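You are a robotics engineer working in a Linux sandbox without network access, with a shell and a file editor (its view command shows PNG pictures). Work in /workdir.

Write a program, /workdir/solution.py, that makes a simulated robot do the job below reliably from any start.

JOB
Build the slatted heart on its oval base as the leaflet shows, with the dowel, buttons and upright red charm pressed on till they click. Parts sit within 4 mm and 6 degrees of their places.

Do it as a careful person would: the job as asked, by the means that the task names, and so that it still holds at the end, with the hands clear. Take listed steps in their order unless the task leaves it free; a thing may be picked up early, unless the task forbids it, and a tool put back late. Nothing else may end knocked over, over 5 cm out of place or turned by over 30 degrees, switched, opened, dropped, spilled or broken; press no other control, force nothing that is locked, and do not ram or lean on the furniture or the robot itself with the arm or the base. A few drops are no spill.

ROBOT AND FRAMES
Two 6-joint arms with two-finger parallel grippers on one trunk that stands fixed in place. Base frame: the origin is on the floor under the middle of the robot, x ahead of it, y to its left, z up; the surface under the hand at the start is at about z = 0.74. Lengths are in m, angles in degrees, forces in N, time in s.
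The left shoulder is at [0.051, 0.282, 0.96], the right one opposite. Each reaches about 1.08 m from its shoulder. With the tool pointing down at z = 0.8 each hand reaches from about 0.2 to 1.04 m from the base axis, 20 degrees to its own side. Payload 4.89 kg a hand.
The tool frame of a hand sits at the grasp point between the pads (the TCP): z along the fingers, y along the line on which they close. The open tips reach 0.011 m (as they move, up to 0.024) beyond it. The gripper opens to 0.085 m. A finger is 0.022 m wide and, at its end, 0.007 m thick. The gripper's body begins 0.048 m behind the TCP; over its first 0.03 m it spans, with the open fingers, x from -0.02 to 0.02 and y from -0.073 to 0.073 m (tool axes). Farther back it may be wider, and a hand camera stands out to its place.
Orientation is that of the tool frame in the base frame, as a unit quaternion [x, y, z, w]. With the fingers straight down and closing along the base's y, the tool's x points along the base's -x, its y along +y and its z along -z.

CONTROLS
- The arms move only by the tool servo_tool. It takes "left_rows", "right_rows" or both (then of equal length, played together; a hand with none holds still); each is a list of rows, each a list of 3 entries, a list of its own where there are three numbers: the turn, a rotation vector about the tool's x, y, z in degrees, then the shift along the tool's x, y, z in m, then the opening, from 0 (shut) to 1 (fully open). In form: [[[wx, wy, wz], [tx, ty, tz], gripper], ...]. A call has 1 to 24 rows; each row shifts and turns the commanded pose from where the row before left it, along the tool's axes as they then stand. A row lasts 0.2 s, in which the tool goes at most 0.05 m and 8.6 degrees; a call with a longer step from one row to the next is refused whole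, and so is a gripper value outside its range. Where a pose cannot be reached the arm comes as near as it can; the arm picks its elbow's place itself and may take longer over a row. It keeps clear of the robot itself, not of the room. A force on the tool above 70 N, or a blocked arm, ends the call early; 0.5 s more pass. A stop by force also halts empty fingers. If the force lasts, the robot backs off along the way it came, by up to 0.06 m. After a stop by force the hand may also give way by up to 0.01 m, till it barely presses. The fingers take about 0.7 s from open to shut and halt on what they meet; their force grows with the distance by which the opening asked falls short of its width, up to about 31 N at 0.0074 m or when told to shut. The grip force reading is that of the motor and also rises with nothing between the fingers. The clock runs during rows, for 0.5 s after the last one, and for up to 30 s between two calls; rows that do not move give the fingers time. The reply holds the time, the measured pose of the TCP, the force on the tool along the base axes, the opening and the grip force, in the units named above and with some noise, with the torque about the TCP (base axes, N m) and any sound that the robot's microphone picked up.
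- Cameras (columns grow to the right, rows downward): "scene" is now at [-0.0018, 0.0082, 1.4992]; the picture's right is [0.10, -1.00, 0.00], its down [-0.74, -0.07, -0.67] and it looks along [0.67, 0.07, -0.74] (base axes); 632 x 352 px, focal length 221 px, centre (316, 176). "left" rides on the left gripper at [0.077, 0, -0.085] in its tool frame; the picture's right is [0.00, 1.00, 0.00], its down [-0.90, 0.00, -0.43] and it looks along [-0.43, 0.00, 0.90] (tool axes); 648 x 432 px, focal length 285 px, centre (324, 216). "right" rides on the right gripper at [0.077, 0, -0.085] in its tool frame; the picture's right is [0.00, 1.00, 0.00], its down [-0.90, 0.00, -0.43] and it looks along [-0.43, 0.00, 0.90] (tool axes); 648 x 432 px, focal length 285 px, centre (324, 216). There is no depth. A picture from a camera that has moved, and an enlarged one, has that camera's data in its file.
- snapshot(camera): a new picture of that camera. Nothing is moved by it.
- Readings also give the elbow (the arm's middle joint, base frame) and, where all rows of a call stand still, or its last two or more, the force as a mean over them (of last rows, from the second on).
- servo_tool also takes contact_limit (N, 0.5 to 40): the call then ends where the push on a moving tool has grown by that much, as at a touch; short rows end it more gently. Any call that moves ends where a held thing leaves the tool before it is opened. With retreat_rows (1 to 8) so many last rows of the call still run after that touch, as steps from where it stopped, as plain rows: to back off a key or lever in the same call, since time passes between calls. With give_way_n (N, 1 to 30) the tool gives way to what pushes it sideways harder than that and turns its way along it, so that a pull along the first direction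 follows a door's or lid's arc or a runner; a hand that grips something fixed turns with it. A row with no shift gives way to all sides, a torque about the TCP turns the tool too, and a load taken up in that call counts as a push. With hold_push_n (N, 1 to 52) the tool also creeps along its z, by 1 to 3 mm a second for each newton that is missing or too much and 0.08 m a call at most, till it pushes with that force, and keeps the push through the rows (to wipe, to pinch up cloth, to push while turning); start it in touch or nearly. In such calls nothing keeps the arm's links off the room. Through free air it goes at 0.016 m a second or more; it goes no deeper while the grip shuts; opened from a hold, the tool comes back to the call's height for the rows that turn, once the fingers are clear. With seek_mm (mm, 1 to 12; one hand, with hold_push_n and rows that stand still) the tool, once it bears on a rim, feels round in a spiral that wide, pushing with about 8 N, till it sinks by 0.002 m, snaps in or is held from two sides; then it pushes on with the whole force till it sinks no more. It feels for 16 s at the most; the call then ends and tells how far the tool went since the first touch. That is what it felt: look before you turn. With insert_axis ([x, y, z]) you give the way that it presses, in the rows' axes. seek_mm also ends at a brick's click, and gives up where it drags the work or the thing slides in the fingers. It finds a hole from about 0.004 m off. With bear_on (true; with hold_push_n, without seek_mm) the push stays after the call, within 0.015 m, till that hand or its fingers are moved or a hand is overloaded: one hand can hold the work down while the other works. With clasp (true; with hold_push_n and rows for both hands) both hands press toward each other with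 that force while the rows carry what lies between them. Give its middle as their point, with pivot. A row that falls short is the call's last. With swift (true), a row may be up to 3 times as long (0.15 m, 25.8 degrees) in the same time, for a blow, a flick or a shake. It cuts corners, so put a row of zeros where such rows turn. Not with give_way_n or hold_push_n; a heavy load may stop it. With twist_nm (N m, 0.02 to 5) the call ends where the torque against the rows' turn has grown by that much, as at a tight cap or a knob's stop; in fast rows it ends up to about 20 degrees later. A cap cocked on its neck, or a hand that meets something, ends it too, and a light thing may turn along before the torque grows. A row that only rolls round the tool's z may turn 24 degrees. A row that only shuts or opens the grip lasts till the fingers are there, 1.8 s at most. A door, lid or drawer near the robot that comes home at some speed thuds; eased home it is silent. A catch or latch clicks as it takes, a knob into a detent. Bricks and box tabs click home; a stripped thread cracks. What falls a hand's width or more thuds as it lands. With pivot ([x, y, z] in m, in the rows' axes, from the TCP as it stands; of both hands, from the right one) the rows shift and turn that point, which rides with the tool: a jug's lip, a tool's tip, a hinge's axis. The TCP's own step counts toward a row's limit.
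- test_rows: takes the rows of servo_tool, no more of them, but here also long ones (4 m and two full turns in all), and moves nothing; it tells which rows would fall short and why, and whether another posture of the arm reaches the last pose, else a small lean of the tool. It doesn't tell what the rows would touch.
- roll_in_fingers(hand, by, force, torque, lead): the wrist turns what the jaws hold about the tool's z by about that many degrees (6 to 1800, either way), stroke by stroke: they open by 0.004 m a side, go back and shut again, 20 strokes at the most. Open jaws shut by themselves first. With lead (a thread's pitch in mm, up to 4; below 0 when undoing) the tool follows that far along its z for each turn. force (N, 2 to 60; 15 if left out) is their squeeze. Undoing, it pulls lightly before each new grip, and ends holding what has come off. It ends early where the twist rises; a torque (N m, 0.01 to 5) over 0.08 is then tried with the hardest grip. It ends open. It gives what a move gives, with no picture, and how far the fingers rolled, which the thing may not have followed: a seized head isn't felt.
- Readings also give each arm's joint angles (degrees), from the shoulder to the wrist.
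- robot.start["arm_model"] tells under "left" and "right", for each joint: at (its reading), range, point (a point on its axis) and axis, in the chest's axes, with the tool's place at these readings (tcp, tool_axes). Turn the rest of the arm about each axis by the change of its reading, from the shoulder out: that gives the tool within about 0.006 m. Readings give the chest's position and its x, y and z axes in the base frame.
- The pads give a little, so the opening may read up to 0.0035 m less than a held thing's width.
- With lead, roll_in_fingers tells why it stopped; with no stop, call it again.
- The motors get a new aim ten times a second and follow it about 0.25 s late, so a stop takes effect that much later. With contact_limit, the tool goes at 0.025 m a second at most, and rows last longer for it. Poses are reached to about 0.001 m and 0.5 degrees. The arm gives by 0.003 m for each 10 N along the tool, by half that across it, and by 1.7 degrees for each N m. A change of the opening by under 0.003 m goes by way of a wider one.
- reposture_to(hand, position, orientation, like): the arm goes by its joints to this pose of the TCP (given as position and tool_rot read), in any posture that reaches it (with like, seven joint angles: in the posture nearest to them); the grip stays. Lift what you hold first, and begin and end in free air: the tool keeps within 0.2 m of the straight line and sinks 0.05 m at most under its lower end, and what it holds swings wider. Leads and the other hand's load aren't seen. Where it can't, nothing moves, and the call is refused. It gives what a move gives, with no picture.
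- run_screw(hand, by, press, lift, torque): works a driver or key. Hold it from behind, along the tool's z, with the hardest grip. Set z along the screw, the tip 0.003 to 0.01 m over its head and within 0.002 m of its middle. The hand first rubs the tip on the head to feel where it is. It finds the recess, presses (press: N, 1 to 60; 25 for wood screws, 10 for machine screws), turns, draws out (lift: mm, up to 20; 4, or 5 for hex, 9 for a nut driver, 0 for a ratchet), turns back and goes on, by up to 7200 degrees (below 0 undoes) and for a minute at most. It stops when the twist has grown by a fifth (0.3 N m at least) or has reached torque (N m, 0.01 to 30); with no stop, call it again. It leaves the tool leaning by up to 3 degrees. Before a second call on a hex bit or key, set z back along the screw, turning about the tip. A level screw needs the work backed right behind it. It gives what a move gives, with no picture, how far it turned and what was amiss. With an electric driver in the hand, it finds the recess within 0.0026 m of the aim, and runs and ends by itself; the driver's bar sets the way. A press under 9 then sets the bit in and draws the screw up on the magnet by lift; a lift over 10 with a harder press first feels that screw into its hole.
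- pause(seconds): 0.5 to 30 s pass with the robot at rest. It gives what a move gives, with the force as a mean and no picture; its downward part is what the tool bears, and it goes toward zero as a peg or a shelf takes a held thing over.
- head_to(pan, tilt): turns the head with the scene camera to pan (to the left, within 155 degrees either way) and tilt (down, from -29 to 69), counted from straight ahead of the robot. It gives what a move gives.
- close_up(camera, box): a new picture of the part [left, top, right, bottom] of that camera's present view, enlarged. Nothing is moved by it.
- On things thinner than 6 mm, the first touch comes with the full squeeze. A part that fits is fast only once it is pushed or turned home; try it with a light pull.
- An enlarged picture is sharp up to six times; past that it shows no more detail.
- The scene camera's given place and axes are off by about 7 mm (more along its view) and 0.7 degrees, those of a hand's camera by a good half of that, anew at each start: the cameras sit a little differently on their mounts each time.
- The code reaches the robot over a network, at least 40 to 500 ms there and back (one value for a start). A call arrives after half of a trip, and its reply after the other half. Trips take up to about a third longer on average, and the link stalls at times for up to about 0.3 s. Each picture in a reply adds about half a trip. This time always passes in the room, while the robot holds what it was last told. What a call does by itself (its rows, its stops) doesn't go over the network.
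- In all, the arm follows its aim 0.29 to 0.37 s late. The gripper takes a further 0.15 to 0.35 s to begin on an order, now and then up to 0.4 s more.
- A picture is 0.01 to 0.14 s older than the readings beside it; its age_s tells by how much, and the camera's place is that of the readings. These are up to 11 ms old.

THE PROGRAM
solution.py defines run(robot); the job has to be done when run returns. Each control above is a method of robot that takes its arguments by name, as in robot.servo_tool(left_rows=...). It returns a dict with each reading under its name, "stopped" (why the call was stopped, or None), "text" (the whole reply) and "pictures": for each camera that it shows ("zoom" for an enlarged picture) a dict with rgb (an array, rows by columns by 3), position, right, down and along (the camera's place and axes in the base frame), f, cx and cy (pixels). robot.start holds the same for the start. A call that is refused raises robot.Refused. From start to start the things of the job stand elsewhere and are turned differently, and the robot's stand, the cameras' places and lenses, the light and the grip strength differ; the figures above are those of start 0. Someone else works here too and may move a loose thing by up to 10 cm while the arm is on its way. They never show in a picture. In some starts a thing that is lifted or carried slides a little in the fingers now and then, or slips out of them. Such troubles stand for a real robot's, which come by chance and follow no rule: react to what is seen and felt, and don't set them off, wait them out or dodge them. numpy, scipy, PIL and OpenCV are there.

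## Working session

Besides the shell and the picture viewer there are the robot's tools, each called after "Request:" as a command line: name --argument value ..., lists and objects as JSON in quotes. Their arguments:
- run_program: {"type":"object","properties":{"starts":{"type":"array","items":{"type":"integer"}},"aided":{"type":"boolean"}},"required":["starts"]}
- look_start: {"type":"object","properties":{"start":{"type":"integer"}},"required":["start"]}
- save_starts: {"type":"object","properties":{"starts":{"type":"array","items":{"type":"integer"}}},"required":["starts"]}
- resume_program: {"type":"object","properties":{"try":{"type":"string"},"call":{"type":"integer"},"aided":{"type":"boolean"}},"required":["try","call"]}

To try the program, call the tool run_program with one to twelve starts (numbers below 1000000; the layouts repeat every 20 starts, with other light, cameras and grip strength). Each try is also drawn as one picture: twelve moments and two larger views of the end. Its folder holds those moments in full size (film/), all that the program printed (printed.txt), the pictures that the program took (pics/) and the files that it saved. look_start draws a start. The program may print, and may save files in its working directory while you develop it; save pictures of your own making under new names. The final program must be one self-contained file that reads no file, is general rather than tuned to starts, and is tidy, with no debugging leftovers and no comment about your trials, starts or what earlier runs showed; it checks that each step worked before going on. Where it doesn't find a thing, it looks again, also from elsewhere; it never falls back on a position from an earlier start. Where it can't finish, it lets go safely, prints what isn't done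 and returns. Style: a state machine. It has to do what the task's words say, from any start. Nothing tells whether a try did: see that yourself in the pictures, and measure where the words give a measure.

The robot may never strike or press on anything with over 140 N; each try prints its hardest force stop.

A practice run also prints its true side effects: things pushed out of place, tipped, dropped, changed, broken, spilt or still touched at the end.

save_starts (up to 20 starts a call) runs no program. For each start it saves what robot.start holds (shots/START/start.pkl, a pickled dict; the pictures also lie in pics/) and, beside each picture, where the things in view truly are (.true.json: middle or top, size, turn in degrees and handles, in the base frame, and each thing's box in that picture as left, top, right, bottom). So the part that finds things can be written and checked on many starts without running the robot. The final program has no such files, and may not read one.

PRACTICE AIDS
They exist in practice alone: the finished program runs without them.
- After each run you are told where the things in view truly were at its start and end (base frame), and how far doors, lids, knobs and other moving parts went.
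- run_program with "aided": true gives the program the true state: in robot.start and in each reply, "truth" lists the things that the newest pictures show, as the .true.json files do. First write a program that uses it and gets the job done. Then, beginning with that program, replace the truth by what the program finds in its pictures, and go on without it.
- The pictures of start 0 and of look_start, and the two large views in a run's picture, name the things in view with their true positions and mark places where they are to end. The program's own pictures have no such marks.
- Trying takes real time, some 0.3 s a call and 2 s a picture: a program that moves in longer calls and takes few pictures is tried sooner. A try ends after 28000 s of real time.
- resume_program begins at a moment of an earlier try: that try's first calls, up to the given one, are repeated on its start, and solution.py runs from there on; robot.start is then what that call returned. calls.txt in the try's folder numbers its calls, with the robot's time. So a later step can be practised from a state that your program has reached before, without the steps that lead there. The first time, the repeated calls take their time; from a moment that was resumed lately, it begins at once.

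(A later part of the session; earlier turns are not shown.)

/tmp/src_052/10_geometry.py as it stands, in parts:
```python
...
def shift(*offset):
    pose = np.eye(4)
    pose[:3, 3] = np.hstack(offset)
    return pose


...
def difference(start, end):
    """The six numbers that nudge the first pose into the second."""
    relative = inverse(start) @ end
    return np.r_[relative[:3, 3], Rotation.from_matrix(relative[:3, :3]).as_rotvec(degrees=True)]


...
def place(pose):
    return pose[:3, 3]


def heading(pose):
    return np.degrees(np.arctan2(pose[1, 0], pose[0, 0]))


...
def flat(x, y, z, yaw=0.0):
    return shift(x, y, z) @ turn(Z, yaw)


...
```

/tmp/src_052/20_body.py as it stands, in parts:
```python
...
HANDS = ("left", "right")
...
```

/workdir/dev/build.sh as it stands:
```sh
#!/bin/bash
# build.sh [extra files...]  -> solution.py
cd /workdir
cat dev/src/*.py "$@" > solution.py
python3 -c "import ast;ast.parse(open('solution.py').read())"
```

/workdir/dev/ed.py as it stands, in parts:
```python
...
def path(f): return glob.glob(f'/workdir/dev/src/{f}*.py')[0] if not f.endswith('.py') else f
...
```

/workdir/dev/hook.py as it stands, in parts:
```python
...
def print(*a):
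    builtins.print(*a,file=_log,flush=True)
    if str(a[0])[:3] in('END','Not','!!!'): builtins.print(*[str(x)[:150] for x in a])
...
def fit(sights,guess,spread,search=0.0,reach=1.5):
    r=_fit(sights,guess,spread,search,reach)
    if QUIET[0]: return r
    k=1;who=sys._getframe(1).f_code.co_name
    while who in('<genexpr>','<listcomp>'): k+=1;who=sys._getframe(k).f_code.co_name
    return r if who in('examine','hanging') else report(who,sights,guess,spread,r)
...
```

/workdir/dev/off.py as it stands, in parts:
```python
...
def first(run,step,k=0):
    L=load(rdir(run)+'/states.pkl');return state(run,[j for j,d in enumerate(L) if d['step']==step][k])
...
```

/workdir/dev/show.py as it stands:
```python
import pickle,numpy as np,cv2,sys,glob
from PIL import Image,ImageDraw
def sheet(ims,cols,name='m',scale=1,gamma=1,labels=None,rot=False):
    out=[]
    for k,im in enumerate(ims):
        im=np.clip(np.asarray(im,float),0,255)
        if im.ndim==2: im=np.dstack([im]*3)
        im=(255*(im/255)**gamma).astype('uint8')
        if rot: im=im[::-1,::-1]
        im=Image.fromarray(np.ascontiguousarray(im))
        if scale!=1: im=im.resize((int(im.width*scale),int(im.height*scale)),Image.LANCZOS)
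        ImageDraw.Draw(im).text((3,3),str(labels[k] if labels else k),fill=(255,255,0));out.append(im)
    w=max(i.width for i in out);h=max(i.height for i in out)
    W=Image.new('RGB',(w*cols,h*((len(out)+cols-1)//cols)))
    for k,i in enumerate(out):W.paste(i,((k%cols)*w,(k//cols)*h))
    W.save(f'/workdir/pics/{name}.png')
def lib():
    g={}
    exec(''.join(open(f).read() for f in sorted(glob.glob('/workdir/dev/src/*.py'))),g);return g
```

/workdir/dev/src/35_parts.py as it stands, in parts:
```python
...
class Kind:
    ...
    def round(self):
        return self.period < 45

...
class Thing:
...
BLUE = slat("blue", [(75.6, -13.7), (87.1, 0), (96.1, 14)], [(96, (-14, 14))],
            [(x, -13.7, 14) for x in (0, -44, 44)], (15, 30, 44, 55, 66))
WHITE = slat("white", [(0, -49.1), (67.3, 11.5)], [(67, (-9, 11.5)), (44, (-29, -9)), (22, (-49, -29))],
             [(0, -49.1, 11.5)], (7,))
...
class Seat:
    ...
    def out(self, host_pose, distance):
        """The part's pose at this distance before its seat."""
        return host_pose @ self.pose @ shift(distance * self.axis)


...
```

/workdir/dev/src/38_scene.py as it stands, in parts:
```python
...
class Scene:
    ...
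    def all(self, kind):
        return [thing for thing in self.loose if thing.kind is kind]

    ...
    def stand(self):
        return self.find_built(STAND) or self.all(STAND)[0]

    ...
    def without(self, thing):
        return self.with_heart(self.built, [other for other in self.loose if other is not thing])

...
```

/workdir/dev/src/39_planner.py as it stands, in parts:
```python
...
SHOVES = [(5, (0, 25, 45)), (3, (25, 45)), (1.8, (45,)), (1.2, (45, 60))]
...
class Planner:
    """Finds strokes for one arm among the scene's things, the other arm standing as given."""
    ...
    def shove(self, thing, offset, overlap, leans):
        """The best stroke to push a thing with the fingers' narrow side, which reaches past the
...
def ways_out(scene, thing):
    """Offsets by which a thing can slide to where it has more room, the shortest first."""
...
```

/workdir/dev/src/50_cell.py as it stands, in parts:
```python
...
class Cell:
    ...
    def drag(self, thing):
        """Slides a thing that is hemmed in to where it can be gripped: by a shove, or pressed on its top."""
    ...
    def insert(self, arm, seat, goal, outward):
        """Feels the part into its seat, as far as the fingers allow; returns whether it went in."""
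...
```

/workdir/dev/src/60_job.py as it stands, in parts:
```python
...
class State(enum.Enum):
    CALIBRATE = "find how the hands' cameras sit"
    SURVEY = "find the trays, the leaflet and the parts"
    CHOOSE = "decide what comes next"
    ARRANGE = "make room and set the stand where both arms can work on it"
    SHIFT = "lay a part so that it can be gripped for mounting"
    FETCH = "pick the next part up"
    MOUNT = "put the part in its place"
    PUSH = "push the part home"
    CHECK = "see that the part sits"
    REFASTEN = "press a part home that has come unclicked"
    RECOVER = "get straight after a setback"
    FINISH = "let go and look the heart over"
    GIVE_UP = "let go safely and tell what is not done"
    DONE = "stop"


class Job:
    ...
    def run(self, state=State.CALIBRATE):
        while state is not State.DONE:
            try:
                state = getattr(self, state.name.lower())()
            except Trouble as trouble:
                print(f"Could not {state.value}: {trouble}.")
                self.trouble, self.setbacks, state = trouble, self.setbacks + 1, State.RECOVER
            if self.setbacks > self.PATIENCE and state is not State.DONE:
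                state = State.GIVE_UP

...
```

```bash
cd /workdir; dev/build.sh dev/hook.py; for d in runs/055_start*; do echo "## $d $(grep ^END $d/log.txt)"; awk '/^== /{s=$4} /^Could|INJECT|examine|^== shift/{print "  s" s, $0}' $d/log.txt | sed 's/Could not //; s/lay a part so that it can be gripped for mounting/SHIFT/; s/put the part in its place/MOUNT/; s/pick the next part up/FETCH/; s/ d \[.*\] at/ at/; s/== shift.*/shift/; s/fit[0-9]* #[0-9]* //' | cut -c1-100 | uniq -c | awk '$2!="s0" && $2!="s1"' | head -22; done | cut -c5- | head -230
```

```text
uns/055_start10 END step 9 clicks 1 calls 458 t 762.0
  1   s5 INJECT drop white slat 0 27 [547. 418. 829.]
  1   s5 MOUNT: the white slat is not where it was.
  1   s5   examine s0.99 at [554.1 409.6 754.7]
  1   s6 INJECT drop blue slat 1 15 [410. 439. 827.]
  1   s6 MOUNT: the blue slat is not where it was.
  1   s7 INJECT drop purple slat 1 15 [470. 435. 827.]
  1   s7 MOUNT: the purple slat is not where it was.
  1   s7   examine s0.98 at [462.8 374.6 755.4]
  1   s8 INJECT drop black slat 5 15 [351. 332. 837.]
  1   s8 MOUNT: the black slat is not where it was.
  1   s8   examine s0.93 at [308.4 236.6 750.8]
uns/055_start15 END step 9 clicks 1 calls 625 t 1248.1
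  1   s3   examine s0.80 at [ 397.9 -420.2  740.1]
  1   s3   examine s0.64 at [ 395.9 -423.8  735.7]
  1   s3   examine s0.59 at [ 397.6 -419.   736.2]
  1   s5 INJECT drop white slat 1 25 [517. 377. 828.]
  1   s5 MOUNT: the white slat is not where it was.
  1   s5 shift
  1   s5   examine s0.99 at [511.5 373.7 756.4]
  1   s5   examine s0.99 at [511.5 373.9 756.3]
  1   s5   examine s0.57 at [523.4 366.5 758.6]
  1   s5   examine s1.00 at [514.4 375.1 757. ]
  1   s5   examine s1.00 at [513.8 374.9 756.4]
  1   s6 INJECT drop blue slat 0 18 [297. 117. 824.]
  1   s6 MOUNT: the blue slat is not where it was.
  1   s7 INJECT drop purple slat 0 15 [470. 425. 834.]
  1   s7 MOUNT: the purple slat is not where it was.
  1   s8 INJECT drop black slat 10 18 [392. 165. 890.]
  1   s8 MOUNT: the black slat is not where it was.
  1   s8 shift
  1   s8   examine s0.87 at [386.6 144.8 740.1]
  1   s8 SHIFT: the black slat is not where it was.
  1   s8 get straight after a setback: stopped in row 1 (left hand): the held thing left the tool; the c
  1   s8 decide what comes next: the black slat is not where it was.
uns/055_start17 END step 5 clicks 1 calls 464 t 841.2
  1   s5 INJECT drop white slat 6 20 [498. 209. 839.]
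  1   s5 MOUNT: the white slat is not where it was.
  1   s5 shift
  1   s5   examine s0.97 at [484.8 184.5 760.4]
  1   s5   examine s0.46 at [513.3 180.8 754.1]
  1   s5 SHIFT: the white slat is not where it was.
  1   s5 shift
  1   s5   examine s0.99 at [490.7 183.4 760.4]
  1   s5   examine s0.47 at [519.3 171.  762.7]
  1   s5 SHIFT: the white slat is not where it was.
  1   s5 shift
  1   s5   examine s0.97 at [492.2 178.9 760.5]
  1   s5   examine s0.47 at [519.3 171.5 765.5]
  1   s5 SHIFT: the white slat is not where it was.
  1   s5 shift
  1   s5   examine s0.94 at [492.5 178.6 760.4]
  1   s5   examine s0.98 at [492.5 178.5 760.1]
  1   s5   examine s1.00 at [496.7 175.3 760.5]
  1   s5 MOUNT: the white slat is not where it was.
  2   s5 decide what comes next: the white slat is not where it was.
  1   s5 shift
  1   s5   examine s0.29 at [ 627.  -212.5  726. ]
uns/055_start18 END step 9 clicks 1 calls 615 t 1138.0
  1   s5 INJECT drop white slat 0 19 [584. 273. 829.]
  1   s5 MOUNT: the white slat is not where it was.
  1   s6 INJECT drop blue slat 0 19 [444. 288. 833.]
  1   s6 MOUNT: the blue slat is not where it was.
  1   s7 INJECT drop purple slat 7 17 [497. 102. 842.]
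  1   s7 MOUNT: the purple slat is not where it was.
  1   s7 shift
  1   s7   examine s0.94 at [471.1  45.4 750.9]
  1   s8 FETCH: the black slat is not where it was.
  1   s8   examine s0.86 at [375.6 238.7 753.5]
  1   s8 INJECT drop black slat 1 28 [430. 207. 829.]
  1   s8 MOUNT: the black slat is not where it was.
  1   s8   examine s0.86 at [434.7 259.9 753.3]
  1   s8 MOUNT: the black slat does not go on.
uns/055_start2 END step 9 clicks 1 calls 568 t 997.3
  1   s4   examine s0.05 at [403.4 -41.  739.1]
  1   s4 FETCH: the frame is not where it was.
  1   s4   examine s0.88 at [522.6 -86.5 750.2]
  1   s4 FETCH: the frame is not where it was.
  1   s4   examine s0.90 at [525.1 -86.  750.3]
  1   s5 INJECT drop white slat 0 17 [513. 316. 832.]
  1   s5 MOUNT: the white slat is not where it was.
  1   s5   examine s0.95 at [520.1 297.1 754.4]
  1   s6 INJECT drop blue slat 0 17 [381. 367. 833.]
  2   s6 MOUNT: the blue slat is not where it was.
  1   s7 INJECT drop purple slat 6 14 [430. 212. 846.]
  1   s7 MOUNT: the purple slat is not where it was.
  1   s7   examine s0.97 at [362.7  84.5 746.3]
  1   s8 INJECT drop black slat 1 22 [308. 252. 832.]
  1   s8 MOUNT: the black slat is not where it was.
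  1   s8   examine s0.90 at [298.8 275.5 755.5]
uns/055_start21 END step 6 clicks 1 calls 389 t 803.0
  1   s5 INJECT drop white slat 3 18 [478. 236. 819.]
  1   s5 MOUNT: the white slat is not where it was.
  1   s5 shift
  1   s5   examine s0.90 at [483.1 220.7 756.2]
  1   s5   examine s0.94 at [482.8 220.9 756.3]
  1   s5   examine s0.48 at [509.4 217.4 759.2]
  1   s5 SHIFT: the white slat is not where it was.
  1   s5 shift
  1   s5   examine s0.94 at [483.9 218.3 756.6]
  1   s5   examine s0.99 at [483.6 218.5 756.6]
  1   s6 INJECT drop blue slat 11 26 [401. 209. 888.]
  1   s6 MOUNT: the blue slat is not where it was.
  1   s6 shift
  1   s6   examine s1.00 at [418.1 177.3 744.9]
  1   s6   examine s1.00 at [417.9 177.1 744.8]
  1   s6   examine s0.62 at [430.7 205.9 743.6]
  1   s6 SHIFT: the blue slat is not where it was.
  1   s6 shift
  1   s6   examine s1.00 at [418.1 177.5 745.1]
  1   s6 SHIFT: the blue slat cannot be moved.
  1   s6 shift
  1   s6 SHIFT: the blue slat cannot be moved.
uns/055_start25 END step 9 clicks 1 calls 478 t 823.8
  1   s5 INJECT drop white slat 2 16 [614. 163. 831.]
  1   s5 MOUNT: the white slat is not where it was.
  1   s6 INJECT drop blue slat 0 14 [345. 165. 826.]
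  1   s6 MOUNT: the blue slat is not where it was.
  1   s6   examine s0.92 at [341.6 145.3 747.4]
  1   s7 INJECT drop purple slat 2 29 [506.  78. 847.]
  1   s7 MOUNT: the purple slat is not where it was.
  1   s7   examine s0.93 at [497.1 101.9 757.5]
  1   s8 INJECT drop black slat 3 16 [481. 202. 823.]
  1   s8 MOUNT: the black slat is not where it was.
  1   s8   examine s0.85 at [486.9 134.2 755.1]
uns/055_start28 END step 9 clicks 1 calls 499 t 915.3
  1   s5 INJECT drop white slat 0 16 [627. 351. 828.]
  1   s5 MOUNT: the white slat is not where it was.
  1   s5   examine s1.00 at [650.4 314.3 753. ]
  1   s6 INJECT drop blue slat 0 24 [405. 103. 825.]
  1   s6 MOUNT: the blue slat is not where it was.
  1   s7 INJECT drop purple slat 1 18 [502. 315. 840.]
  1   s7 MOUNT: the purple slat is not where it was.
  1   s7   examine s1.00 at [487.7 296.8 755.7]
  1   s8 INJECT drop black slat 0 15 [424. 419. 830.]
  1   s8 MOUNT: the black slat is not where it was.
  1   s8   examine s0.83 at [406.8 363.6 754.4]
uns/055_start3 END step 5 clicks 1 calls 287 t 614.4
  1   s5 INJECT drop white slat 12 18 [753. 182. 893.]
  1   s5 MOUNT: the white slat is not where it was.
  1   s5 shift
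  1   s5   examine s0.96 at [737.3  46.6 744.9]
  1   s5 SHIFT: the white slat cannot be moved.
  1   s5 shift
  1   s5 SHIFT: the white slat cannot be moved.
  1   s5 shift
  1   s5 SHIFT: the white slat cannot be moved.
  1   s5 shift
  1   s5 SHIFT: the white slat cannot be moved.
  1   s5 shift
  1   s5 SHIFT: the white slat cannot be moved.
  1   s5 shift
  1   s5 SHIFT: the white slat cannot be moved.
uns/055_start33 END step 9 clicks 1 calls 639 t 1286.0
  1   s5 INJECT drop white slat 3 17 [436. 383. 880.]
  1   s5 MOUNT: the white slat is not where it was.
  1   s5   examine s0.98 at [448.8 357.7 760.8]
  1   s6 INJECT drop blue slat 11 23 [372. 379. 904.]
  1   s6 MOUNT: the blue slat is not where it was.
  1   s6   examine s0.98 at [367.9 365.6 759.1]
  1   s7 INJECT drop purple slat 7 14 [439. 195. 854.]
  1   s7 MOUNT: the purple slat is not where it was.
  1   s7   examine s0.94 at [391.1  91.3 751.9]
  1   s8 INJECT drop black slat 0 22 [312. 277. 830.]
  1   s8 MOUNT: the black slat is not where it was.
  1   s8   examine s0.80 at [302.4 298.4 753.8]
  1   s8 MOUNT: the black slat does not go on.
  1   s8   examine s0.89 at [393.2 262.8 751.9]
  1   s8 MOUNT: the black slat does not go on.
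  1   s8   examine s0.87 at [482.8 322.9 753.7]
uns/055_start4 END step 6 clicks 1 calls 763 t 1652.5
  1   s5 INJECT drop white slat 10 17 [768. 197. 867.]
  1   s5 MOUNT: the white slat is not where it was.
  1   s5   examine s1.00 at [680.1 196.8 748.8]
  1   s6 INJECT drop blue slat 6 28 [599. 292. 892.]
  1   s6 MOUNT: the blue slat is not where it was.
 12   s6 decide what comes next: the blue slat is not where it was.
uns/055_start7 END step 9 clicks 1 calls 627 t 1124.7
  1   s5 INJECT drop white slat 3 25 [696. 332. 854.]
  1   s5 MOUNT: the white slat is not where it was.
  1   s5 shift
  1   s5   examine s0.94 at [690.8 309.8 760.7]
  1   s5   examine s0.88 at [690.9 309.7 759. ]
  1   s5   examine s0.96 at [672.5 318.7 759.9]
  1   s5   examine s1.00 at [672.1 318.1 760.9]
  1   s6 INJECT drop blue slat 4 13 [681. 314. 858.]
  1   s6 MOUNT: the blue slat is not where it was.
  1   s6   examine s0.98 at [661.9 238.1 755.4]
  1   s7 INJECT drop purple slat 7 13 [754. 254. 897.]
  1   s7 MOUNT: the purple slat is not where it was.
  1   s7 shift
  1   s7   examine s0.97 at [760.2 154.  753.6]
  1   s7   examine s0.97 at [676.2 346.  758. ]
  1   s8 INJECT drop black slat 1 31 [584. 385. 861.]
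  1   s8 MOUNT: the black slat is not where it was.
  1   s8   examine s0.83 at [542.3 336.4 756.6]
```

```bash
cd /workdir; python3 - <<'E'
import sys,glob;sys.path.insert(0,'dev')
from show import *
import re
def pick(run,step,who,k):
    s=None;out=[]
    for l in open(f'runs/055_start{run}/log.txt'):
        if l.startswith('== '): s=int(l.split()[3])
        m=re.match(r'  fit(\d+) #\d+ (\w+)',l)
        if m and s==step and m.group(2)==who: out.append(int(m.group(1)))
    return glob.glob(f'runs/055_start{run}/f{out[k]:03d}_*')[0]
fs=[pick(3,5,'examine',0),pick(21,6,'examine',0),pick(17,5,'examine',0),pick(17,5,'examine',1),pick(2,7,'examine',0),pick(7,7,'examine',-1),pick(25,7,'examine',0),pick(33,7,'examine',0),pick(28,7,'examine',0)]
sheet([np.array(Image.open(f)) for f in fs],3,scale=.7,labels=[f[9:] for f in fs])
E
```

```text
(no output)
```

View /workdir/pics/m.png

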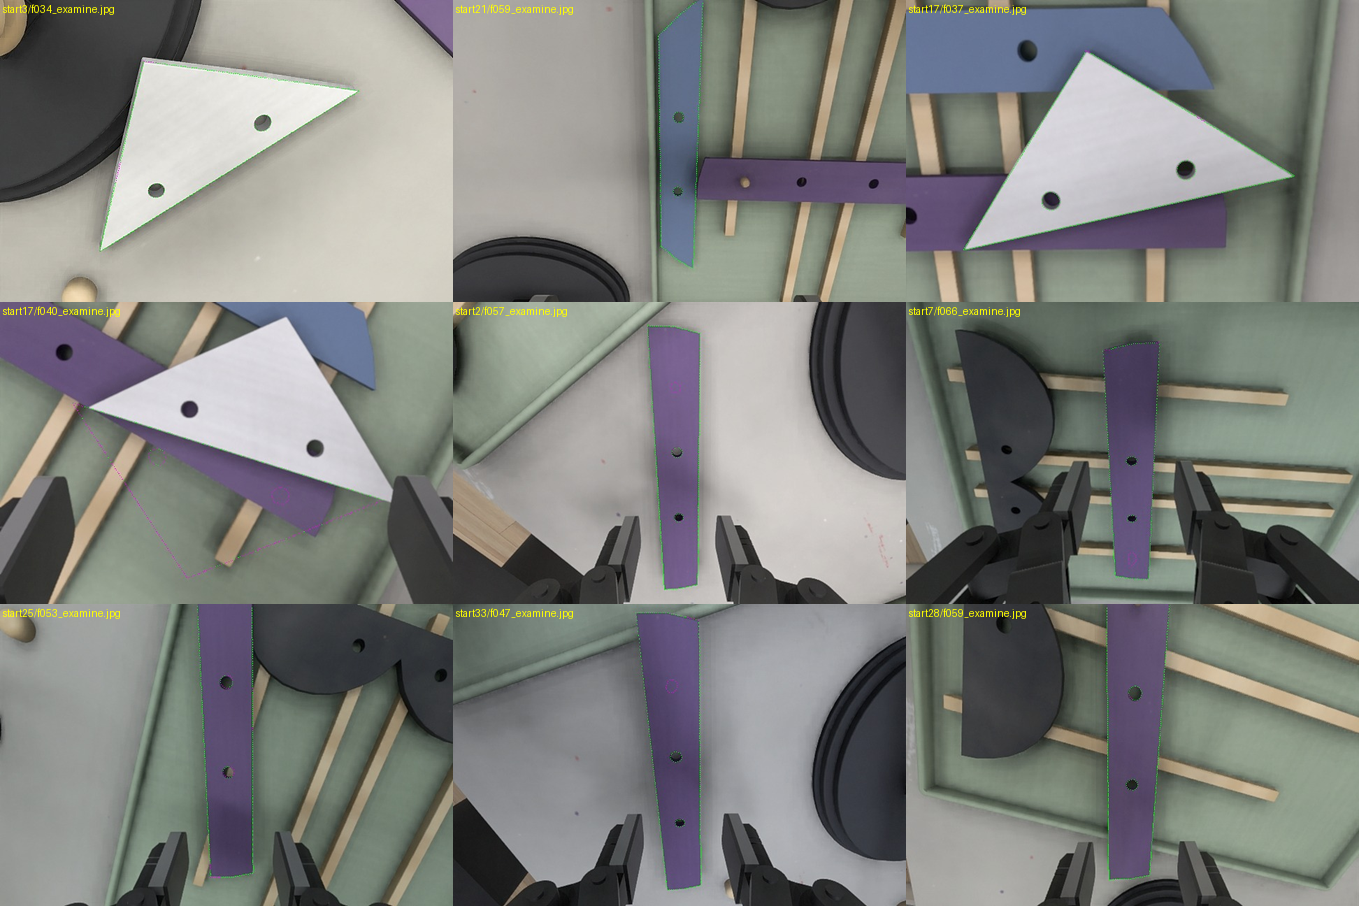

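```bash
cd /workdir; cat > /tmp/t5.py <<'E'
exec(open('/workdir/dev/off.py').read())
for run,step,kind in(('055_3',5,WHITE),('055_21',6,BLUE)):
    s,d=first(run,step,-1);th=s.all(kind)[0]
    print(run,place(th.pose),difference(flat(*place(th.pose),heading(th.pose)),th.pose)[3:],heading(th.pose),place(s.stand.pose),d['steadier'])
    offs=list(ways_out(s,th));print(len(offs),[o[:2].round().tolist() for o in offs[:24]])
    for hand in HANDS:
        pl=Planner(s.without(th),hand)
        for o in offs[:24]:
            moved=Thing(kind,shift(o)@th.pose)
            print(hand[0],o[:2].round(),'drag',bool(pl.drag(th,o)),'shove',[int(bool(pl.shove(th,o,*q))) for q in SHOVES],'pick',sum(bool(pl.pick(moved,g)) for g in kind.grips),sum(bool(pl.pick(moved,g)) for g in kind.spare_grips))
E
python3 /tmp/t5.py; sed -n '/class Box/,/^def room_around/p' dev/src/10_geometry.py dev/src/20_body.py | head -60
```

```text
055_3 [737.28  46.72 744.95] [-21.71  -0.11  -0.02] -102.45348469074996 [646.59  29.02 740.01] None
28 [[18.0, -8.0], [20.0, 0.0], [18.0, 8.0], [14.0, -14.0], [14.0, 14.0], [8.0, 18.0], [8.0, -18.0], [0.0, -20.0], [-0.0, 20.0], [35.0, 0.0], [32.0, 13.0], [32.0, -13.0], [25.0, 25.0], [13.0, 32.0], [0.0, -35.0], [-0.0, 35.0], [55.0, 0.0], [51.0, -21.0], [51.0, 21.0], [39.0, 39.0], [21.0, 51.0], [-0.0, 55.0], [80.0, 0.0], [74.0, -30.0]]
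l [18. -8.] drag True shove [0, 0, 0, 0] pick 0 0
l [20.  0.] drag True shove [0, 0, 0, 0] pick 0 0
l [18.  8.] drag True shove [1, 1, 1, 1] pick 0 0
l [ 14. -14.] drag True shove [0, 0, 0, 0] pick 0 0
l [14. 14.] drag True shove [0, 0, 0, 1] pick 0 0
l [ 8. 18.] drag True shove [0, 0, 0, 0] pick 0 0
l [  8. -18.] drag True shove [0, 0, 0, 0] pick 0 0
l [  0. -20.] drag True shove [1, 0, 0, 0] pick 0 0
l [-0. 20.] drag True shove [1, 1, 1, 1] pick 0 0
l [35.  0.] drag True shove [0, 0, 0, 0] pick 0 0
l [32. 13.] drag True shove [1, 1, 0, 0] pick 0 0
l [ 32. -13.] drag True shove [0, 0, 0, 0] pick 0 0
l [25. 25.] drag True shove [0, 0, 0, 1] pick 0 0
l [13. 32.] drag True shove [0, 0, 0, 0] pick 0 0
l [  0. -35.] drag True shove [0, 0, 0, 0] pick 0 0
l [-0. 35.] drag True shove [1, 1, 1, 1] pick 0 0
l [55.  0.] drag True shove [0, 0, 0, 0] pick 0 0
l [ 51. -21.] drag True shove [0, 0, 0, 0] pick 0 0
l [51. 21.] drag True shove [1, 1, 0, 0] pick 0 0
l [39. 39.] drag True shove [0, 0, 0, 1] pick 0 0
l [21. 51.] drag True shove [0, 0, 0, 0] pick 0 0
l [-0. 55.] drag True shove [1, 1, 1, 1] pick 0 0
l [80.  0.] drag True shove [0, 0, 0, 0] pick 0 0
l [ 74. -30.] drag True shove [0, 0, 0, 0] pick 0 0
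r [18. -8.] drag True shove [0, 0, 0, 0] pick 0 0
r [20.  0.] drag True shove [0, 0, 0, 0] pick 0 0
r [18.  8.] drag True shove [0, 0, 0, 0] pick 0 0
r [ 14. -14.] drag True shove [1, 1, 1, 1] pick 0 0
r [14. 14.] drag True shove [0, 0, 0, 0] pick 0 0
r [ 8. 18.] drag True shove [0, 0, 0, 0] pick 0 0
r [  8. -18.] drag True shove [1, 1, 1, 1] pick 0 0
r [  0. -20.] drag True shove [1, 1, 1, 1] pick 0 0
r [-0. 20.] drag True shove [0, 0, 0, 0] pick 0 0
r [35.  0.] drag True shove [0, 0, 0, 0] pick 0 0
r [32. 13.] drag True shove [0, 0, 0, 0] pick 0 0
r [ 32. -13.] drag True shove [0, 0, 0, 0] pick 0 0
r [25. 25.] drag True shove [0, 0, 0, 0] pick 0 0
r [13. 32.] drag True shove [0, 0, 0, 0] pick 0 0
r [  0. -35.] drag True shove [1, 1, 1, 1] pick 0 0
r [-0. 35.] drag True shove [0, 0, 0, 0] pick 0 0
r [55.  0.] drag True shove [0, 0, 0, 0] pick 0 0
r [ 51. -21.] drag True shove [0, 0, 0, 0] pick 0 0
r [51. 21.] drag True shove [0, 0, 0, 0] pick 0 0
r [39. 39.] drag True shove [0, 0, 0, 0] pick 0 0
r [21. 51.] drag True shove [0, 0, 0, 0] pick 0 0
r [-0. 55.] drag True shove [0, 0, 0, 0] pick 0 0
r [80.  0.] drag True shove [0, 0, 0, 0] pick 0 0
r [ 74. -30.] drag True shove [0, 0, 0, 0] pick 0 0
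055_21 [418.11 177.26 745.06] [ 4.85 -0.37  0.02] -0.7714070003647707 [552.27  42.45 740.  ] None
29 [[20.0, -0.0], [19.0, 7.0], [14.0, 14.0], [8.0, 18.0], [0.0, 20.0], [-7.0, 19.0], [-20.0, 0.0], [-14.0, 14.0], [-18.0, 8.0], [35.0, -1.0], [33.0, 13.0], [25.0, 24.0], [14.0, 32.0], [1.0, 35.0], [-13.0, 33.0], [-24.0, 25.0], [-35.0, 1.0], [-32.0, 14.0], [40.0, 38.0], [22.0, 50.0], [1.0, 55.0], [-20.0, 51.0], [-38.0, 40.0], [-50.0, 22.0]]
l [20. -0.] drag True shove [1, 1, 1, 1] pick 0 0
l [19.  7.] drag True shove [0, 0, 0, 0] pick 0 0
l [14. 14.] drag False shove [1, 1, 1, 1] pick 0 0
l [ 8. 18.] drag False shove [0, 0, 0, 0] pick 0 0
l [ 0. 20.] drag False shove [0, 0, 0, 0] pick 0 0
l [-7. 19.] drag True shove [0, 0, 0, 0] pick 0 0
l [-20.   0.] drag True shove [1, 1, 1, 1] pick 0 0
l [-14.  14.] drag True shove [1, 1, 1, 1] pick 0 0
l [-18.   8.] drag True shove [0, 0, 0, 0] pick 0 0
l [35. -1.] drag True shove [1, 1, 1, 1] pick 0 0
l [33. 13.] drag False shove [0, 0, 0, 0] pick 0 0
l [25. 24.] drag False shove [0, 0, 0, 0] pick 0 0
l [14. 32.] drag False shove [0, 0, 0, 0] pick 0 0
l [ 1. 35.] drag False shove [0, 0, 0, 0] pick 0 0
l [-13.  33.] drag True shove [0, 0, 0, 0] pick 0 0
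l [-24.  25.] drag True shove [0, 0, 0, 0] pick 0 0
l [-35.   1.] drag True shove [1, 1, 1, 1] pick 0 0
l [-32.  14.] drag True shove [0, 0, 0, 0] pick 0 0
l [40. 38.] drag False shove [0, 0, 0, 0] pick 0 0
l [22. 50.] drag False shove [0, 0, 0, 0] pick 0 0
l [ 1. 55.] drag False shove [0, 0, 0, 0] pick 0 0
l [-20.  51.] drag False shove [0, 0, 0, 0] pick 0 0
l [-38.  40.] drag True shove [0, 0, 0, 0] pick 0 0
l [-50.  22.] drag True shove [0, 0, 0, 0] pick 0 0
r [20. -0.] drag True shove [1, 0, 0, 0] pick 0 0
r [19.  7.] drag True shove [0, 0, 0, 0] pick 0 0
r [14. 14.] drag False shove [1, 0, 0, 0] pick 0 0
r [ 8. 18.] drag False shove [0, 0, 0, 0] pick 0 0
r [ 0. 20.] drag False shove [0, 0, 0, 0] pick 0 0
r [-7. 19.] drag True shove [0, 0, 0, 0] pick 0 0
r [-20.   0.] drag True shove [1, 1, 1, 1] pick 0 0
r [-14.  14.] drag True shove [1, 1, 1, 1] pick 0 0
r [-18.   8.] drag True shove [0, 0, 0, 0] pick 0 0
r [35. -1.] drag True shove [1, 0, 0, 0] pick 0 0
r [33. 13.] drag False shove [0, 0, 0, 0] pick 0 0
r [25. 24.] drag False shove [0, 0, 0, 0] pick 0 0
r [14. 32.] drag False shove [0, 0, 0, 0] pick 0 0
r [ 1. 35.] drag False shove [0, 0, 0, 0] pick 0 0
r [-13.  33.] drag True shove [0, 0, 0, 0] pick 0 0
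r [-24.  25.] drag True shove [0, 0, 0, 0] pick 0 0
r [-35.   1.] drag True shove [1, 1, 1, 1] pick 0 0
r [-32.  14.] drag True shove [0, 0, 0, 0] pick 0 0
r [40. 38.] drag False shove [0, 0, 0, 0] pick 0 0
r [22. 50.] drag False shove [0, 0, 0, 0] pick 0 0
r [ 1. 55.] drag False shove [0, 0, 0, 0] pick 0 0
r [-20.  51.] drag False shove [0, 0, 0, 0] pick 0 0
r [-38.  40.] drag True shove [0, 0, 0, 0] pick 0 0
r [-50.  22.] drag True shove [0, 0, 0, 0] pick 0 0
class Box:
    """An obstacle: a box of these half sizes, grown all round by the rounding."""
    pose: np.ndarray
    half: tuple
    rounding: float = 0.0

    def moved(self, pose):
        return Box(pose @ self.pose, self.half, self.rounding)

    @property
    def top(self):
        return self.pose[2, 3] + np.abs(self.pose[2, :3]) @ self.half + self.rounding

    def distance(self, points):
        outside = np.abs((points - place(self.pose)) @ self.pose[:3, :3]) - self.half
        return length(np.maximum(outside, 0)) + np.minimum(outside.max(-1), 0) - self.rounding

    def balls(self):
        """Balls (x, y, z, radius) along the box's edges."""
        ticks = [np.linspace(-h, h, 1 + int(np.ceil(h / 9))) for h in self.half]
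        grid = np.array(list(itertools.product(*ticks)))
        on_edge = (np.abs(grid) > np.array(self.half) - 0.01).sum(1) >= 2
        return np.c_[apply(self.pose, grid[on_edge]), np.full(on_edge.sum(), self.rounding)]


def box(x, y, z, rounding=0.0):
    """A box from the ranges that it spans."""
    spans = np.array([x, y, z], float)
    return Box(shift(spans.mean(1)), tuple(np.ptp(spans, axis=1) / 2 - rounding), rounding)


# ------------------------------------------------- the arms' reach and bulk

HANDS = ("left", "right")
MIRROR = {"left": np.array([1.0, -1.0, 1.0]), "right": np.ones(3)}
SHOULDER = np.array([60.0, -420.0, 960.0])
UPPER_ARM, FOREARM, SIDESTEP, WRIST, TOOL = 425.0, 392.0, 134.0, 100.0, 242.0
JOINT_LOW = np.array([-165.0, -90.0, 10.0, -62.0, -165.0, -171.0])
JOINT_HIGH = np.array([165.0, 108.0, 158.0, 269.0, 165.0, 171.0])
JOINT_COST = np.array([1.6, 1.6, 1.2, 0.9, 0.9, 0.6])
WRIST_STRAIGHT = 14.0
FULL_GAP = 85.0
DETOURS = np.array([(-15, 0, 50), (-33, 0, 110), (-30, -110, 30), (-54, 0, 180), (-40, -200, 70), (-78, 0, 260),
                    (-100, -60, 60), (0, -300, 150)], float)
NOMINAL_MOUNT = shift(77, 0, -85) @ turn(Y, -25.47) @ turn(Z, 90)
TRUNK = [box((-200, 175), (-600, 600), (700, 800)), box((-80, 20), (-50, 50), (800, 1600), 45)]


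def fingertip(gap):
    """How far the fingertips reach beyond the grasp point."""
    return np.interp(gap, [0, 17, 26, 34, 43, 51, 60, 68, 77, 85],
                     [24.0, 24.35, 24.0, 23.4, 22.3, 20.95, 19.1, 17.0, 14.1, 11.0])


def joints_for(hand, poses, flipped=False):
    """Joint angles for tool poses; rows of NaN where the arm cannot take the pose."""
    poses = np.reshape(poses, (-1, 4, 4))
    x, z, tcp = (poses[:, :3, k] * MIRROR[hand] for k in (0, 2, 3))
    centre = tcp - TOOL * z - SHOULDER
    sign = -1.0 if flipped else 1.0
```

```bash
cd /workdir; sed -n '/^class Space/,$p' dev/src/20_body.py; sed -n '/INJECT drop blue/,+6p' runs/055_start4/log.txt | cut -c1-170; python3 - <<'E'
exec(open('/workdir/dev/off.py').read())
s,d=first('055_4',6);print(s.edge,s.low,s.high)
s,d=first('055_17',5);print(s.edge,s.low,s.high)
E
grep -n "MOUNT\|Could\|thud" runs/055_start17/log.txt | sed -n 4,7p | cut -c1-200; awk '/== mount step 5/{n++} n==2' runs/055_start17/log.txt | head -8 | cut -c1-200
```

```text
class Space:
    """The room that one arm has among the obstacles, with what it holds."""

    def __init__(self, hand, gap, boxes, other_arm, load=()):
        self.hand, self.gap, self.boxes, self.other_arm = hand, gap, boxes, other_arm
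        self.fence = None
        self.fingers, self.body = finger_balls(gap), hand_balls(gap)
        self.load = np.vstack([np.zeros((0, 4))] + [piece.balls() for piece in load])
        self.opened = np.vstack([hand_balls(FULL_GAP), self.load[::3]])

    def room(self, joints, fingers_meet=None):
        """Least clearance in each posture; the fingers count against the given boxes only."""
        poses, links = forward(self.hand, joints)
        body = carried(poses, self.body)
        small = np.vstack([self.fingers, self.load])
        tips = carried(poses, small)
        bulk = np.concatenate([links[:, UPPER_LINKS:], body], 1)
        radii = np.r_[LINK_RADII[UPPER_LINKS:], self.body[:, 3]]
        table = box((100, 2000), (-2000, 2000), (0, TABLE))
        rooms = [room_around(links[:, UPPER_LINKS:], LINK_RADII[UPPER_LINKS:] + 6,
                             self.boxes + TRUNK + [table]),
                 room_around(links[:, :UPPER_LINKS], LINK_RADII[:UPPER_LINKS], TRUNK[1:]),
                 room_around(body, self.body[:, 3] + 3, self.boxes + TRUNK + [table]),
                 room_around(tips, small[:, 3],
                             self.boxes + TRUNK + [table] if fingers_meet is None else fingers_meet)]
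        whole = np.concatenate([links[:, :UPPER_LINKS], bulk, tips[:, ::3]], 1)
        sizes = np.r_[LINK_RADII[:UPPER_LINKS], radii, small[::3, 3]]
        first = len(LINK_RADII)
        apart = cdist(whole.reshape(-1, 3), self.other_arm[:, :3]) - self.other_arm[:, 3]
        apart[:, :first] -= LINK_MARGINS
        apart = apart.min(1).reshape(len(poses), -1) - sizes
        apart[:, :first] -= LINK_MARGINS
        return np.min([*rooms, apart.min(1), 2 * room_to_itself(poses, links, self.opened)], 0)

    def route(self, start, goal, margin):
        """Postures that lead from start to goal by straight joint moves, or None."""
        ends = np.array([start, goal])
        scant = np.minimum(self.room(ends) - 1, margin)

        def free(a, b):
            way = between(legs(a, b), 1.6)
            points = forward(self.hand, way)[0][:, :3, 3]
            if self.fence is not None and ((points < self.fence[0]) | (points > self.fence[1])).any():
                return False
            away = np.abs((way[:, None] - ends) * JOINT_COST).max(2)
            wanted = np.minimum(margin, (scant + 0.8 * np.maximum(away - 2, 0)).min(1))
            return all((self.room(way[k::4]) >= wanted[k::4]).all() for k in range(min(4, len(way))))

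        if free(start, goal):
            return [start, goal]
        leaving, arriving = [start], [goal]
        for offset in DETOURS:
            for end, exits, others in ((start, leaving, arriving), (goal, arriving, leaving)):
                via = self.shifted(end, offset * MIRROR[self.hand])
                if np.isnan(via).any() or not free(end, via):
                    continue
                exits.append(via)
                for other in others:
                    if free(via, other):
                        return [start, *(via, other)[::1 if exits is leaving else -1], goal]
        return self.search(leaving, arriving, free)

    def shifted(self, joints, offset):
        return joints_for(self.hand, shift(offset) @ forward(self.hand, joints)[0][0], joints[4] < 0)[0]

    @staticmethod
    def search(leaving, arriving, free):
        """Grows a tree from either end and its exits till the two meet, then cuts the corners."""
        dice = np.random.default_rng(1)
        low = np.maximum(np.min(leaving + arriving, 0) - 30, JOINT_LOW)
        high = np.minimum(np.max(leaving + arriving, 0) + 30, JOINT_HIGH)
        trees = [[[exits[0], via] for via in exits] for exits in (leaving, arriving)]
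        for attempt in range(800):
            grown, other = trees[attempt % 2], trees[1 - attempt % 2]
            aim = dice.uniform(low, high)
            branch = min(grown, key=lambda path: length((path[-1] - aim) * JOINT_COST))
            step = aim - branch[-1]
            tip = branch[-1] + step * min(1, dice.uniform(8, 45) / length(step * JOINT_COST))
            if abs(tip[4]) < WRIST_STRAIGHT + 3 or not free(branch[-1], tip):
                continue
            grown.append(branch + [tip])
            nearest = min(other, key=lambda path: length((path[-1] - tip) * JOINT_COST))
            if free(tip, nearest[-1]):
                path = (grown[-1] + nearest[::-1])[::1 - 2 * (attempt % 2)]
                short = [0]
                while short[-1] < len(path) - 1:
                    ahead = range(len(path) - 1, short[-1] + 1, -1)
                    short.append(next((k for k in ahead if free(path[short[-1]], path[k])), short[-1] + 1))
                return [path[k] for k in short]
        return None


INJECT drop blue slat 6 28 [599. 292. 892.]
   #336 t588.4 l n6 p [575.2 239.9 913.1] F [-0.3, 0.0, 0.5] g 0.0331 thud   | o [ 655.8   33.3 1004.8]
   gap 0.0 -> 0.0
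Could not put the part in its place: the blue slat is not where it was.
== recover step 6 #337 t590.1 cpu38
== choose step 6 #358 t638.8 cpu51
Could not decide what comes next: the blue slat is not where it was.
577.4211977989138 [ 601.42 -384.92] [974.53 540.1 ]
276.43440177599996 [ 310.43 -535.1 ] [644.87 267.73]
150:Could not lay a part so that it can be gripped for mounting: the white slat is not where it was.
172:   #382 t652.6 l n15 p [348.6 -29.7 930.3] F [0.6, -0.5, 0.3] g 0.0505 thud, thud STOP row 15   the held thing left the tool; the commanded pose is now the | o [ 567.8 -133.7  955.7]
173:Could not put the part in its place: the white slat is not where it was.
176:Could not decide what comes next: the white slat is not where it was.
== mount step 5 #381 t648.5 cpu67
   #382 t652.6 l n15 p [348.6 -29.7 930.3] F [0.6, -0.5, 0.3] g 0.0505 thud, thud STOP row 15   the held thing left the tool; the commanded pose is now the | o [ 567.8 -133.7  955.7]
Could not put the part in its place: the white slat is not where it was.
== recover step 5 #382 t652.6 cpu67
== choose step 5 #408 t703.1 cpu74
Could not decide what comes next: the white slat is not where it was.
== recover step 5 #408 t703.1 cpu74
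== choose step 5 #443 t791.1 cpu80
```

```bash
cd /workdir; for s in 18 33; do echo "### $s"; awk '/== mount step 8/{n++} n>=2' runs/055_start$s/log.txt | sed 's/| o \[.*//; s/ t[0-9.]* / /' | cut -c1-150 | head -48; done
```

```text
### 18
== mount step 8 #493 cpu48
  fit61 #498 measure_hold s0.41 d [-0.61  0.73 -0.01  0.01  0.69  0.04] at [ 489.7   -0.3 1006. ]
  fit62 #498 measure_hold s0.60 d [-0.92  0.35 -1.07  0.01  1.32  0.02] at [ 488.7    0.1 1005.6]
  fit63 #499 measure_host s0.83 d [-0.46 -0.93 -1.2   0.33  1.01 -0.22] at [569.8  -0.9 952.7]
  fit64 #500 measure_host s0.71 d [ 0.15  0.6  -0.    0.    0.   -0.  ] at [569.8  -1.  953.3]
   #504 l n16 p [ 514.4   -3.6 1006. ] F [0.0, 0.2, -0.7] g 0.035  STOP row 13   
  fit65 #506 measure_hold s0.61 d [ 0.04  0.03 -0.    0.01  0.18  0.01] at [ 492.5   -1.3 1004. ]
  fit66 #506 measure_hold s0.61 d [0.02 0.04 0.08 0.01 0.29 0.01] at [ 492.6   -1.3 1004. ]
  fit67 #507 measure_host s0.80 d [-0.31 -0.31  0.47 -0.91 -0.33  0.15] at [569.4  -0.7 952.9]
  fit68 #508 measure_host s0.71 d [ 0.05  0.82 -0.    0.    0.   -0.  ] at [569.4  -0.8 953.8]
   #511 l n16 p [ 518.4   -1.5 1007.5] F [-0.7, -0.4, 0.2] g 0.035  STOP row 16   
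  fit69 #514 measure_hold s0.63 d [-0.09 -0.06  0.    0.02  0.06  0.02] at [ 493.5   -0.6 1005.6]
  fit70 #514 measure_hold s0.62 d [-0.1  -0.05  0.08  0.02  0.13  0.02] at [ 493.6   -0.7 1005.6]
  fit71 #515 measure_host s0.80 d [ 0.44 -1.01 -0.69 -1.31  0.62 -0.29] at [570.1  -1.2 952.8]
  fit72 #516 measure_host s0.79 d [ 0.04  0.66 -0.    0.    0.   -0.  ] at [570.1  -1.3 953.4]
   #522 l n16 p [ 517.6   -1.9 1009.3] F [0.3, -0.9, -1.0] g 0.035  STOP row 13   
  fit73 #525 measure_hold s0.59 d [-0.2  -0.24 -0.01 -0.01  0.27 -0.  ] at [ 493.6   -3.1 1007.8]
  fit74 #525 measure_hold s0.66 d [-0.33 -0.61 -0.69  0.02  0.42  0.02] at [ 493.    -2.8 1007.4]
  fit75 #526 measure_host s0.80 d [-0.07 -0.79 -0.08 -0.06 -0.34 -0.01] at [570.1  -1.2 952.6]
  fit76 #527 measure_host s0.73 d [ 0.07  0.73 -0.    0.    0.   -0.  ] at [570.2  -1.3 953.4]
   #533 l n15 p [ 516.6   -2.7 1005.9] F [0.3, -0.4, -0.2] g 0.035  STOP row 12   
  fit77 #536 measure_hold s0.57 d [-0.06 -0.03 -0.    0.    0.42  0.01] at [ 495.7   -3.6 1007.4]
  fit78 #536 measure_hold s0.65 d [-0.36 -0.5  -0.54  0.02  0.92  0.02] at [ 495.1   -3.5 1006.9]
  fit79 #537 measure_host s0.83 d [-0.55 -0.5   0.17 -0.11  0.06  0.23] at [570.   -0.7 952.9]
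  fit80 #538 measure_host s0.70 d [ 0.27  0.79 -0.    0.    0.   -0.  ] at [570.   -1.  953.7]
   #544 l n16 p [ 517.8   -2.9 1008.1] F [-0.6, 1.1, 0.0] g 0.035  STOP row 12   
  fit81 #546 measure_hold s0.58 d [-0.06 -0.02 -0.   -0.01  0.39 -0.  ] at [ 494.    -1.1 1009.1]
  fit82 #546 measure_hold s0.65 d [-0.45 -0.71 -0.86  0.01  1.03  0.  ] at [ 493.1   -0.9 1008.5]
  fit83 #547 measure_host s0.80 d [ 0.27 -0.85 -1.14 -0.39  0.12 -0.16] at [571.1  -1.2 952.8]
  fit84 #548 measure_host s0.72 d [ 0.15  0.74 -0.    0.    0.   -0.  ] at [571.1  -1.4 953.5]
   #551 l n16 p [ 518.4   -1.3 1008.1] F [-0.9, -0.8, -0.2] g 0.035  STOP row 14   
Could not put the part in its place: the black slat does not go on.
== recover step 8 #552 cpu53
   #562 l n9 p [476.8 182.3 777.2] F [-0.3, 0.0, 0.3] g 0.035  STOP row 9 (  
== choose step 8 #565 cpu53
== fetch step 8 #565 cpu54
  fit85 #567 locate s0.91 d [-0.25  0.21  0.    0.   -0.   -1.73] at [476.3 184.5 753. ]
   #574 l n12 p [470.5 183.5 774.6] F [-0.4, -0.9, 0.8] g 0.0436    
   gap 22.8 -> 0.0355
== mount step 8 #577 cpu54
  fit86 #581 measure_hold s0.51 d [-0.93 -0.47  0.   -0.29  0.59 -0.26] at [ 494.     0.2 1009.8]
  fit87 #581 measure_hold s0.59 d [-6.37  0.52 -1.42 -0.29  0.72 -0.26] at [ 489.1   -2.4 1011. ]
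  fit88 #582 measure_host s0.80 d [ 0.18 -1.18  0.35  0.25  0.25 -0.09] at [570.8  -1.6 952.4]
  fit89 #583 measure_host s0.76 d [ 0.18  0.54  0.   -0.    0.   -0.  ] at [570.8  -1.8 952.9]
   #586 l n16 p [ 522.6    3.3 1008.9] F [-0.6, 0.3, 0.2] g 0.0346  STOP row 16   
  fit90 #588 measure_hold s0.46 d [-0.82 -0.4   0.01 -0.27  0.27 -0.25] at [ 497.6   -1.2 1010.1]
  fit91 #588 measure_hold s0.62 d [ 3.57 -1.45  2.8  -0.18  2.13 -0.17] at [ 502.7   -0.3 1008.9]
  fit92 #589 measure_host s0.82 d [ 0.09 -0.57 -1.96 -0.47 -0.13 -0.02] at [572.7  -1.8 952.3]
### 33
== mount step 8 #446 cpu41
  fit57 #448 measure_hold s0.19 d [ 0.6   0.04 -0.    0.01 -0.21  0.01] at [ 486.6   52.2 1008.1]
  fit58 #448 measure_hold s0.57 d [ 0.36  2.31  1.    0.07 -0.5   0.06] at [ 487.1   53.1 1005.8]
  fit59 #449 measure_host s0.82 d [ 0.24 -1.24  0.4   1.04 -0.2  -0.14] at [560.6  53.4 952.7]
  fit60 #450 measure_host s0.78 d [-0.1   0.53 -0.    0.   -0.    0.  ] at [560.6  53.5 953.3]
   #454 r n16 p [ 508.8   49.8 1004.8] F [0.1, 0.2, -0.2] g 0.0352  STOP row 15   
  fit61 #456 measure_hold s0.20 d [ 0.54 -0.26 -0.    0.01 -0.2   0.01] at [ 484.2   51.9 1004.2]
  fit62 #456 measure_hold s0.56 d [ 0.45  2.19  1.26  0.06 -0.66  0.05] at [ 485.1   52.9 1001.8]
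  fit63 #457 measure_host s0.79 d [ 0.02 -1.45 -2.38 -2.38  0.73 -0.11] at [563.   53.4 951.9]
  fit64 #458 measure_host s0.69 d [-0.62  0.51  0.   -0.   -0.    0.  ] at [563.   54.  952.4]
   #461 r n15 p [ 510.6   49.  1007.4] F [-0.1, 0.2, -0.2] g 0.0352  STOP row 11   
  fit65 #464 measure_hold s0.22 d [ 0.06 -0.49  0.    0.01  0.02  0.  ] at [ 488.    52.7 1007.3]
  fit66 #464 measure_hold s0.54 d [ 0.54  2.2   1.25  0.06 -0.76  0.05] at [ 489.2   53.3 1004.6]
  fit67 #465 measure_host s0.83 d [ 0.32 -0.45  1.55 -0.31 -0.28  0.2 ] at [561.5  53.7 952. ]
  fit68 #466 measure_host s0.70 d [-0.39  0.59  0.   -0.   -0.   -0.  ] at [561.5  54.1 952.6]
   #472 r n16 p [ 509.3   48.7 1006.1] F [-0.5, 0.4, -0.5] g 0.0352  STOP row 11   
  fit69 #474 measure_hold s0.23 d [ 0.56 -0.12  0.    0.01 -0.3   0.02] at [ 488.4   53.7 1008.6]
  fit70 #474 measure_hold s0.53 d [ 0.5   2.24  1.1   0.07 -0.77  0.06] at [ 489.    54.5 1006.3]
  fit71 #475 measure_host s0.82 d [ 0.35 -0.5  -0.62 -0.24  0.15  0.07] at [562.1  53.8 952.1]
  fit72 #476 measure_host s0.70 d [-0.34  0.56 -0.    0.   -0.   -0.  ] at [562.1  54.1 952.6]
   #478 r n16 p [ 511.    49.9 1009.5] F [-0.2, -0.6, 0.2] g 0.0352  STOP row 12   
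  fit73 #480 measure_hold s0.20 d [-0.08 -0.29  0.    0.01 -0.11  0.01] at [ 489.2   53.  1007.6]
  fit74 #480 measure_hold s0.54 d [ 0.54  2.16  1.18  0.07 -0.92  0.06] at [ 490.4   53.4 1005.1]
  fit75 #481 measure_host s0.82 d [ 0.21 -0.45 -1.34 -0.21  0.09 -0.08] at [563.4  53.9 952.1]
  fit76 #482 measure_host s0.65 d [-0.45  0.59  0.   -0.   -0.   -0.  ] at [563.4  54.3 952.7]
   #485 r n16 p [ 512.2   51.4 1009.2] F [-0.5, -1.5, -1.8] g 0.0352  STOP row 12   
  fit77 #488 measure_hold s0.23 d [ 0.2  -0.72 -0.01 -0.   -0.25 -0.  ] at [ 491.    52.6 1008.8]
  fit78 #488 measure_hold s0.54 d [ 0.49  2.22  1.05  0.07 -0.95  0.06] at [ 491.8   53.1 1005.8]
  fit79 #489 measure_host s0.83 d [ 0.73 -0.78  1.24  0.31 -0.24 -0.06] at [562.2  53.6 952. ]
  fit80 #490 measure_host s0.70 d [-0.45  0.52  0.    0.   -0.    0.  ] at [562.2  54.  952.5]
   #494 r n16 p [ 509.5   47.7 1006.6] F [-1.7, 0.1, 0.0] g 0.0352  STOP row 11   
Could not put the part in its place: the black slat does not go on.
== recover step 8 #495 cpu45
   #500 r n9 p [388.5 265.8 775.8] F [0.8, -0.1, 0.7] g 0.0352  STOP row 9 (  
== choose step 8 #503 cpu46
== fetch step 8 #503 cpu47
  fit81 #510 locate s0.84 d [-0.27 -0.41 -0.   -0.    0.   -0.31] at [551.4  53.6 740. ]
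   #516 r n9 p [562.   53.4 955.9] F [-0.5, 0.2, -0.5] g 0.0824    
   gap 58.0 -> 0.0679
  fit82 #523 locate s0.49 d [ 0.72  0.53 -0.    0.   -0.   -0.98] at [393.5 263.1 753. ]
  fit83 #527 examine s0.89 d [ 1.52  0.82  3.13  5.98 -0.6   0.2 ] at [393.2 262.8 751.9]
   #530 l n12 p [394.3 271.8 774.5] F [0.1, 0.3, 0.2] g 0.0441    
   gap 22.8 -> 0.0348
== mount step 8 #533 cpu49
  fit84 #536 measure_hold s0.27 d [ 1.47 -0.53 -0.    0.01 -0.    0.01] at [ 483.4   52.8 1007.3]
  fit85 #536 measure_hold s0.53 d [1.87 1.38 2.29 0.03 0.1  0.07] at [ 485.6   53.6 1005.4]
  fit86 #537 measure_host s0.83 d [ 0.76 -1.4  -0.44  0.3   0.95 -0.18] at [561.   53.1 952.6]
  fit87 #538 measure_host s0.81 d [-0.02  0.77 -0.    0.   -0.    0.  ] at [561.   53.1 953.4]
```

```bash
cd /workdir; python3 - <<'E'
import sys,glob;sys.path.insert(0,'dev')
from show import *
fs=[glob.glob(f'runs/055_start{r}/f{n:03d}_*')[0] for r,n in((18,62),(18,87),(33,58),(33,85))]
sheet([np.array(Image.open(f)) for f in fs],2,scale=1,labels=[f[9:] for f in fs])
E
for d in runs/053_start*; do awk '/== mount step 8/{n++} n==1 && /measure_hold/{printf "%s ", $4} /== push step 8/{exit}' $d/log.txt;  awk '/== fetch step 8/{n++} n==1 && /gap 22|gap 42/{printf "%s ", $4}' $d/log.txt; echo -n "| "; done
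```

```text
s0.83 s0.85 0.053 | s0.85 0.0529 | s0.88 0.0529 | s0.77 s0.83 0.0528 | s0.84 s0.84 0.0527 | s0.83 s0.84 0.0532 | s0.75 s0.84 0.0527 | s0.86 0.0527 | s0.82 s0.85 0.0529 | s0.88 0.0529 | s0.77 s0.81 0.0528 | s0.68 s0.71 0.0531 | 
```

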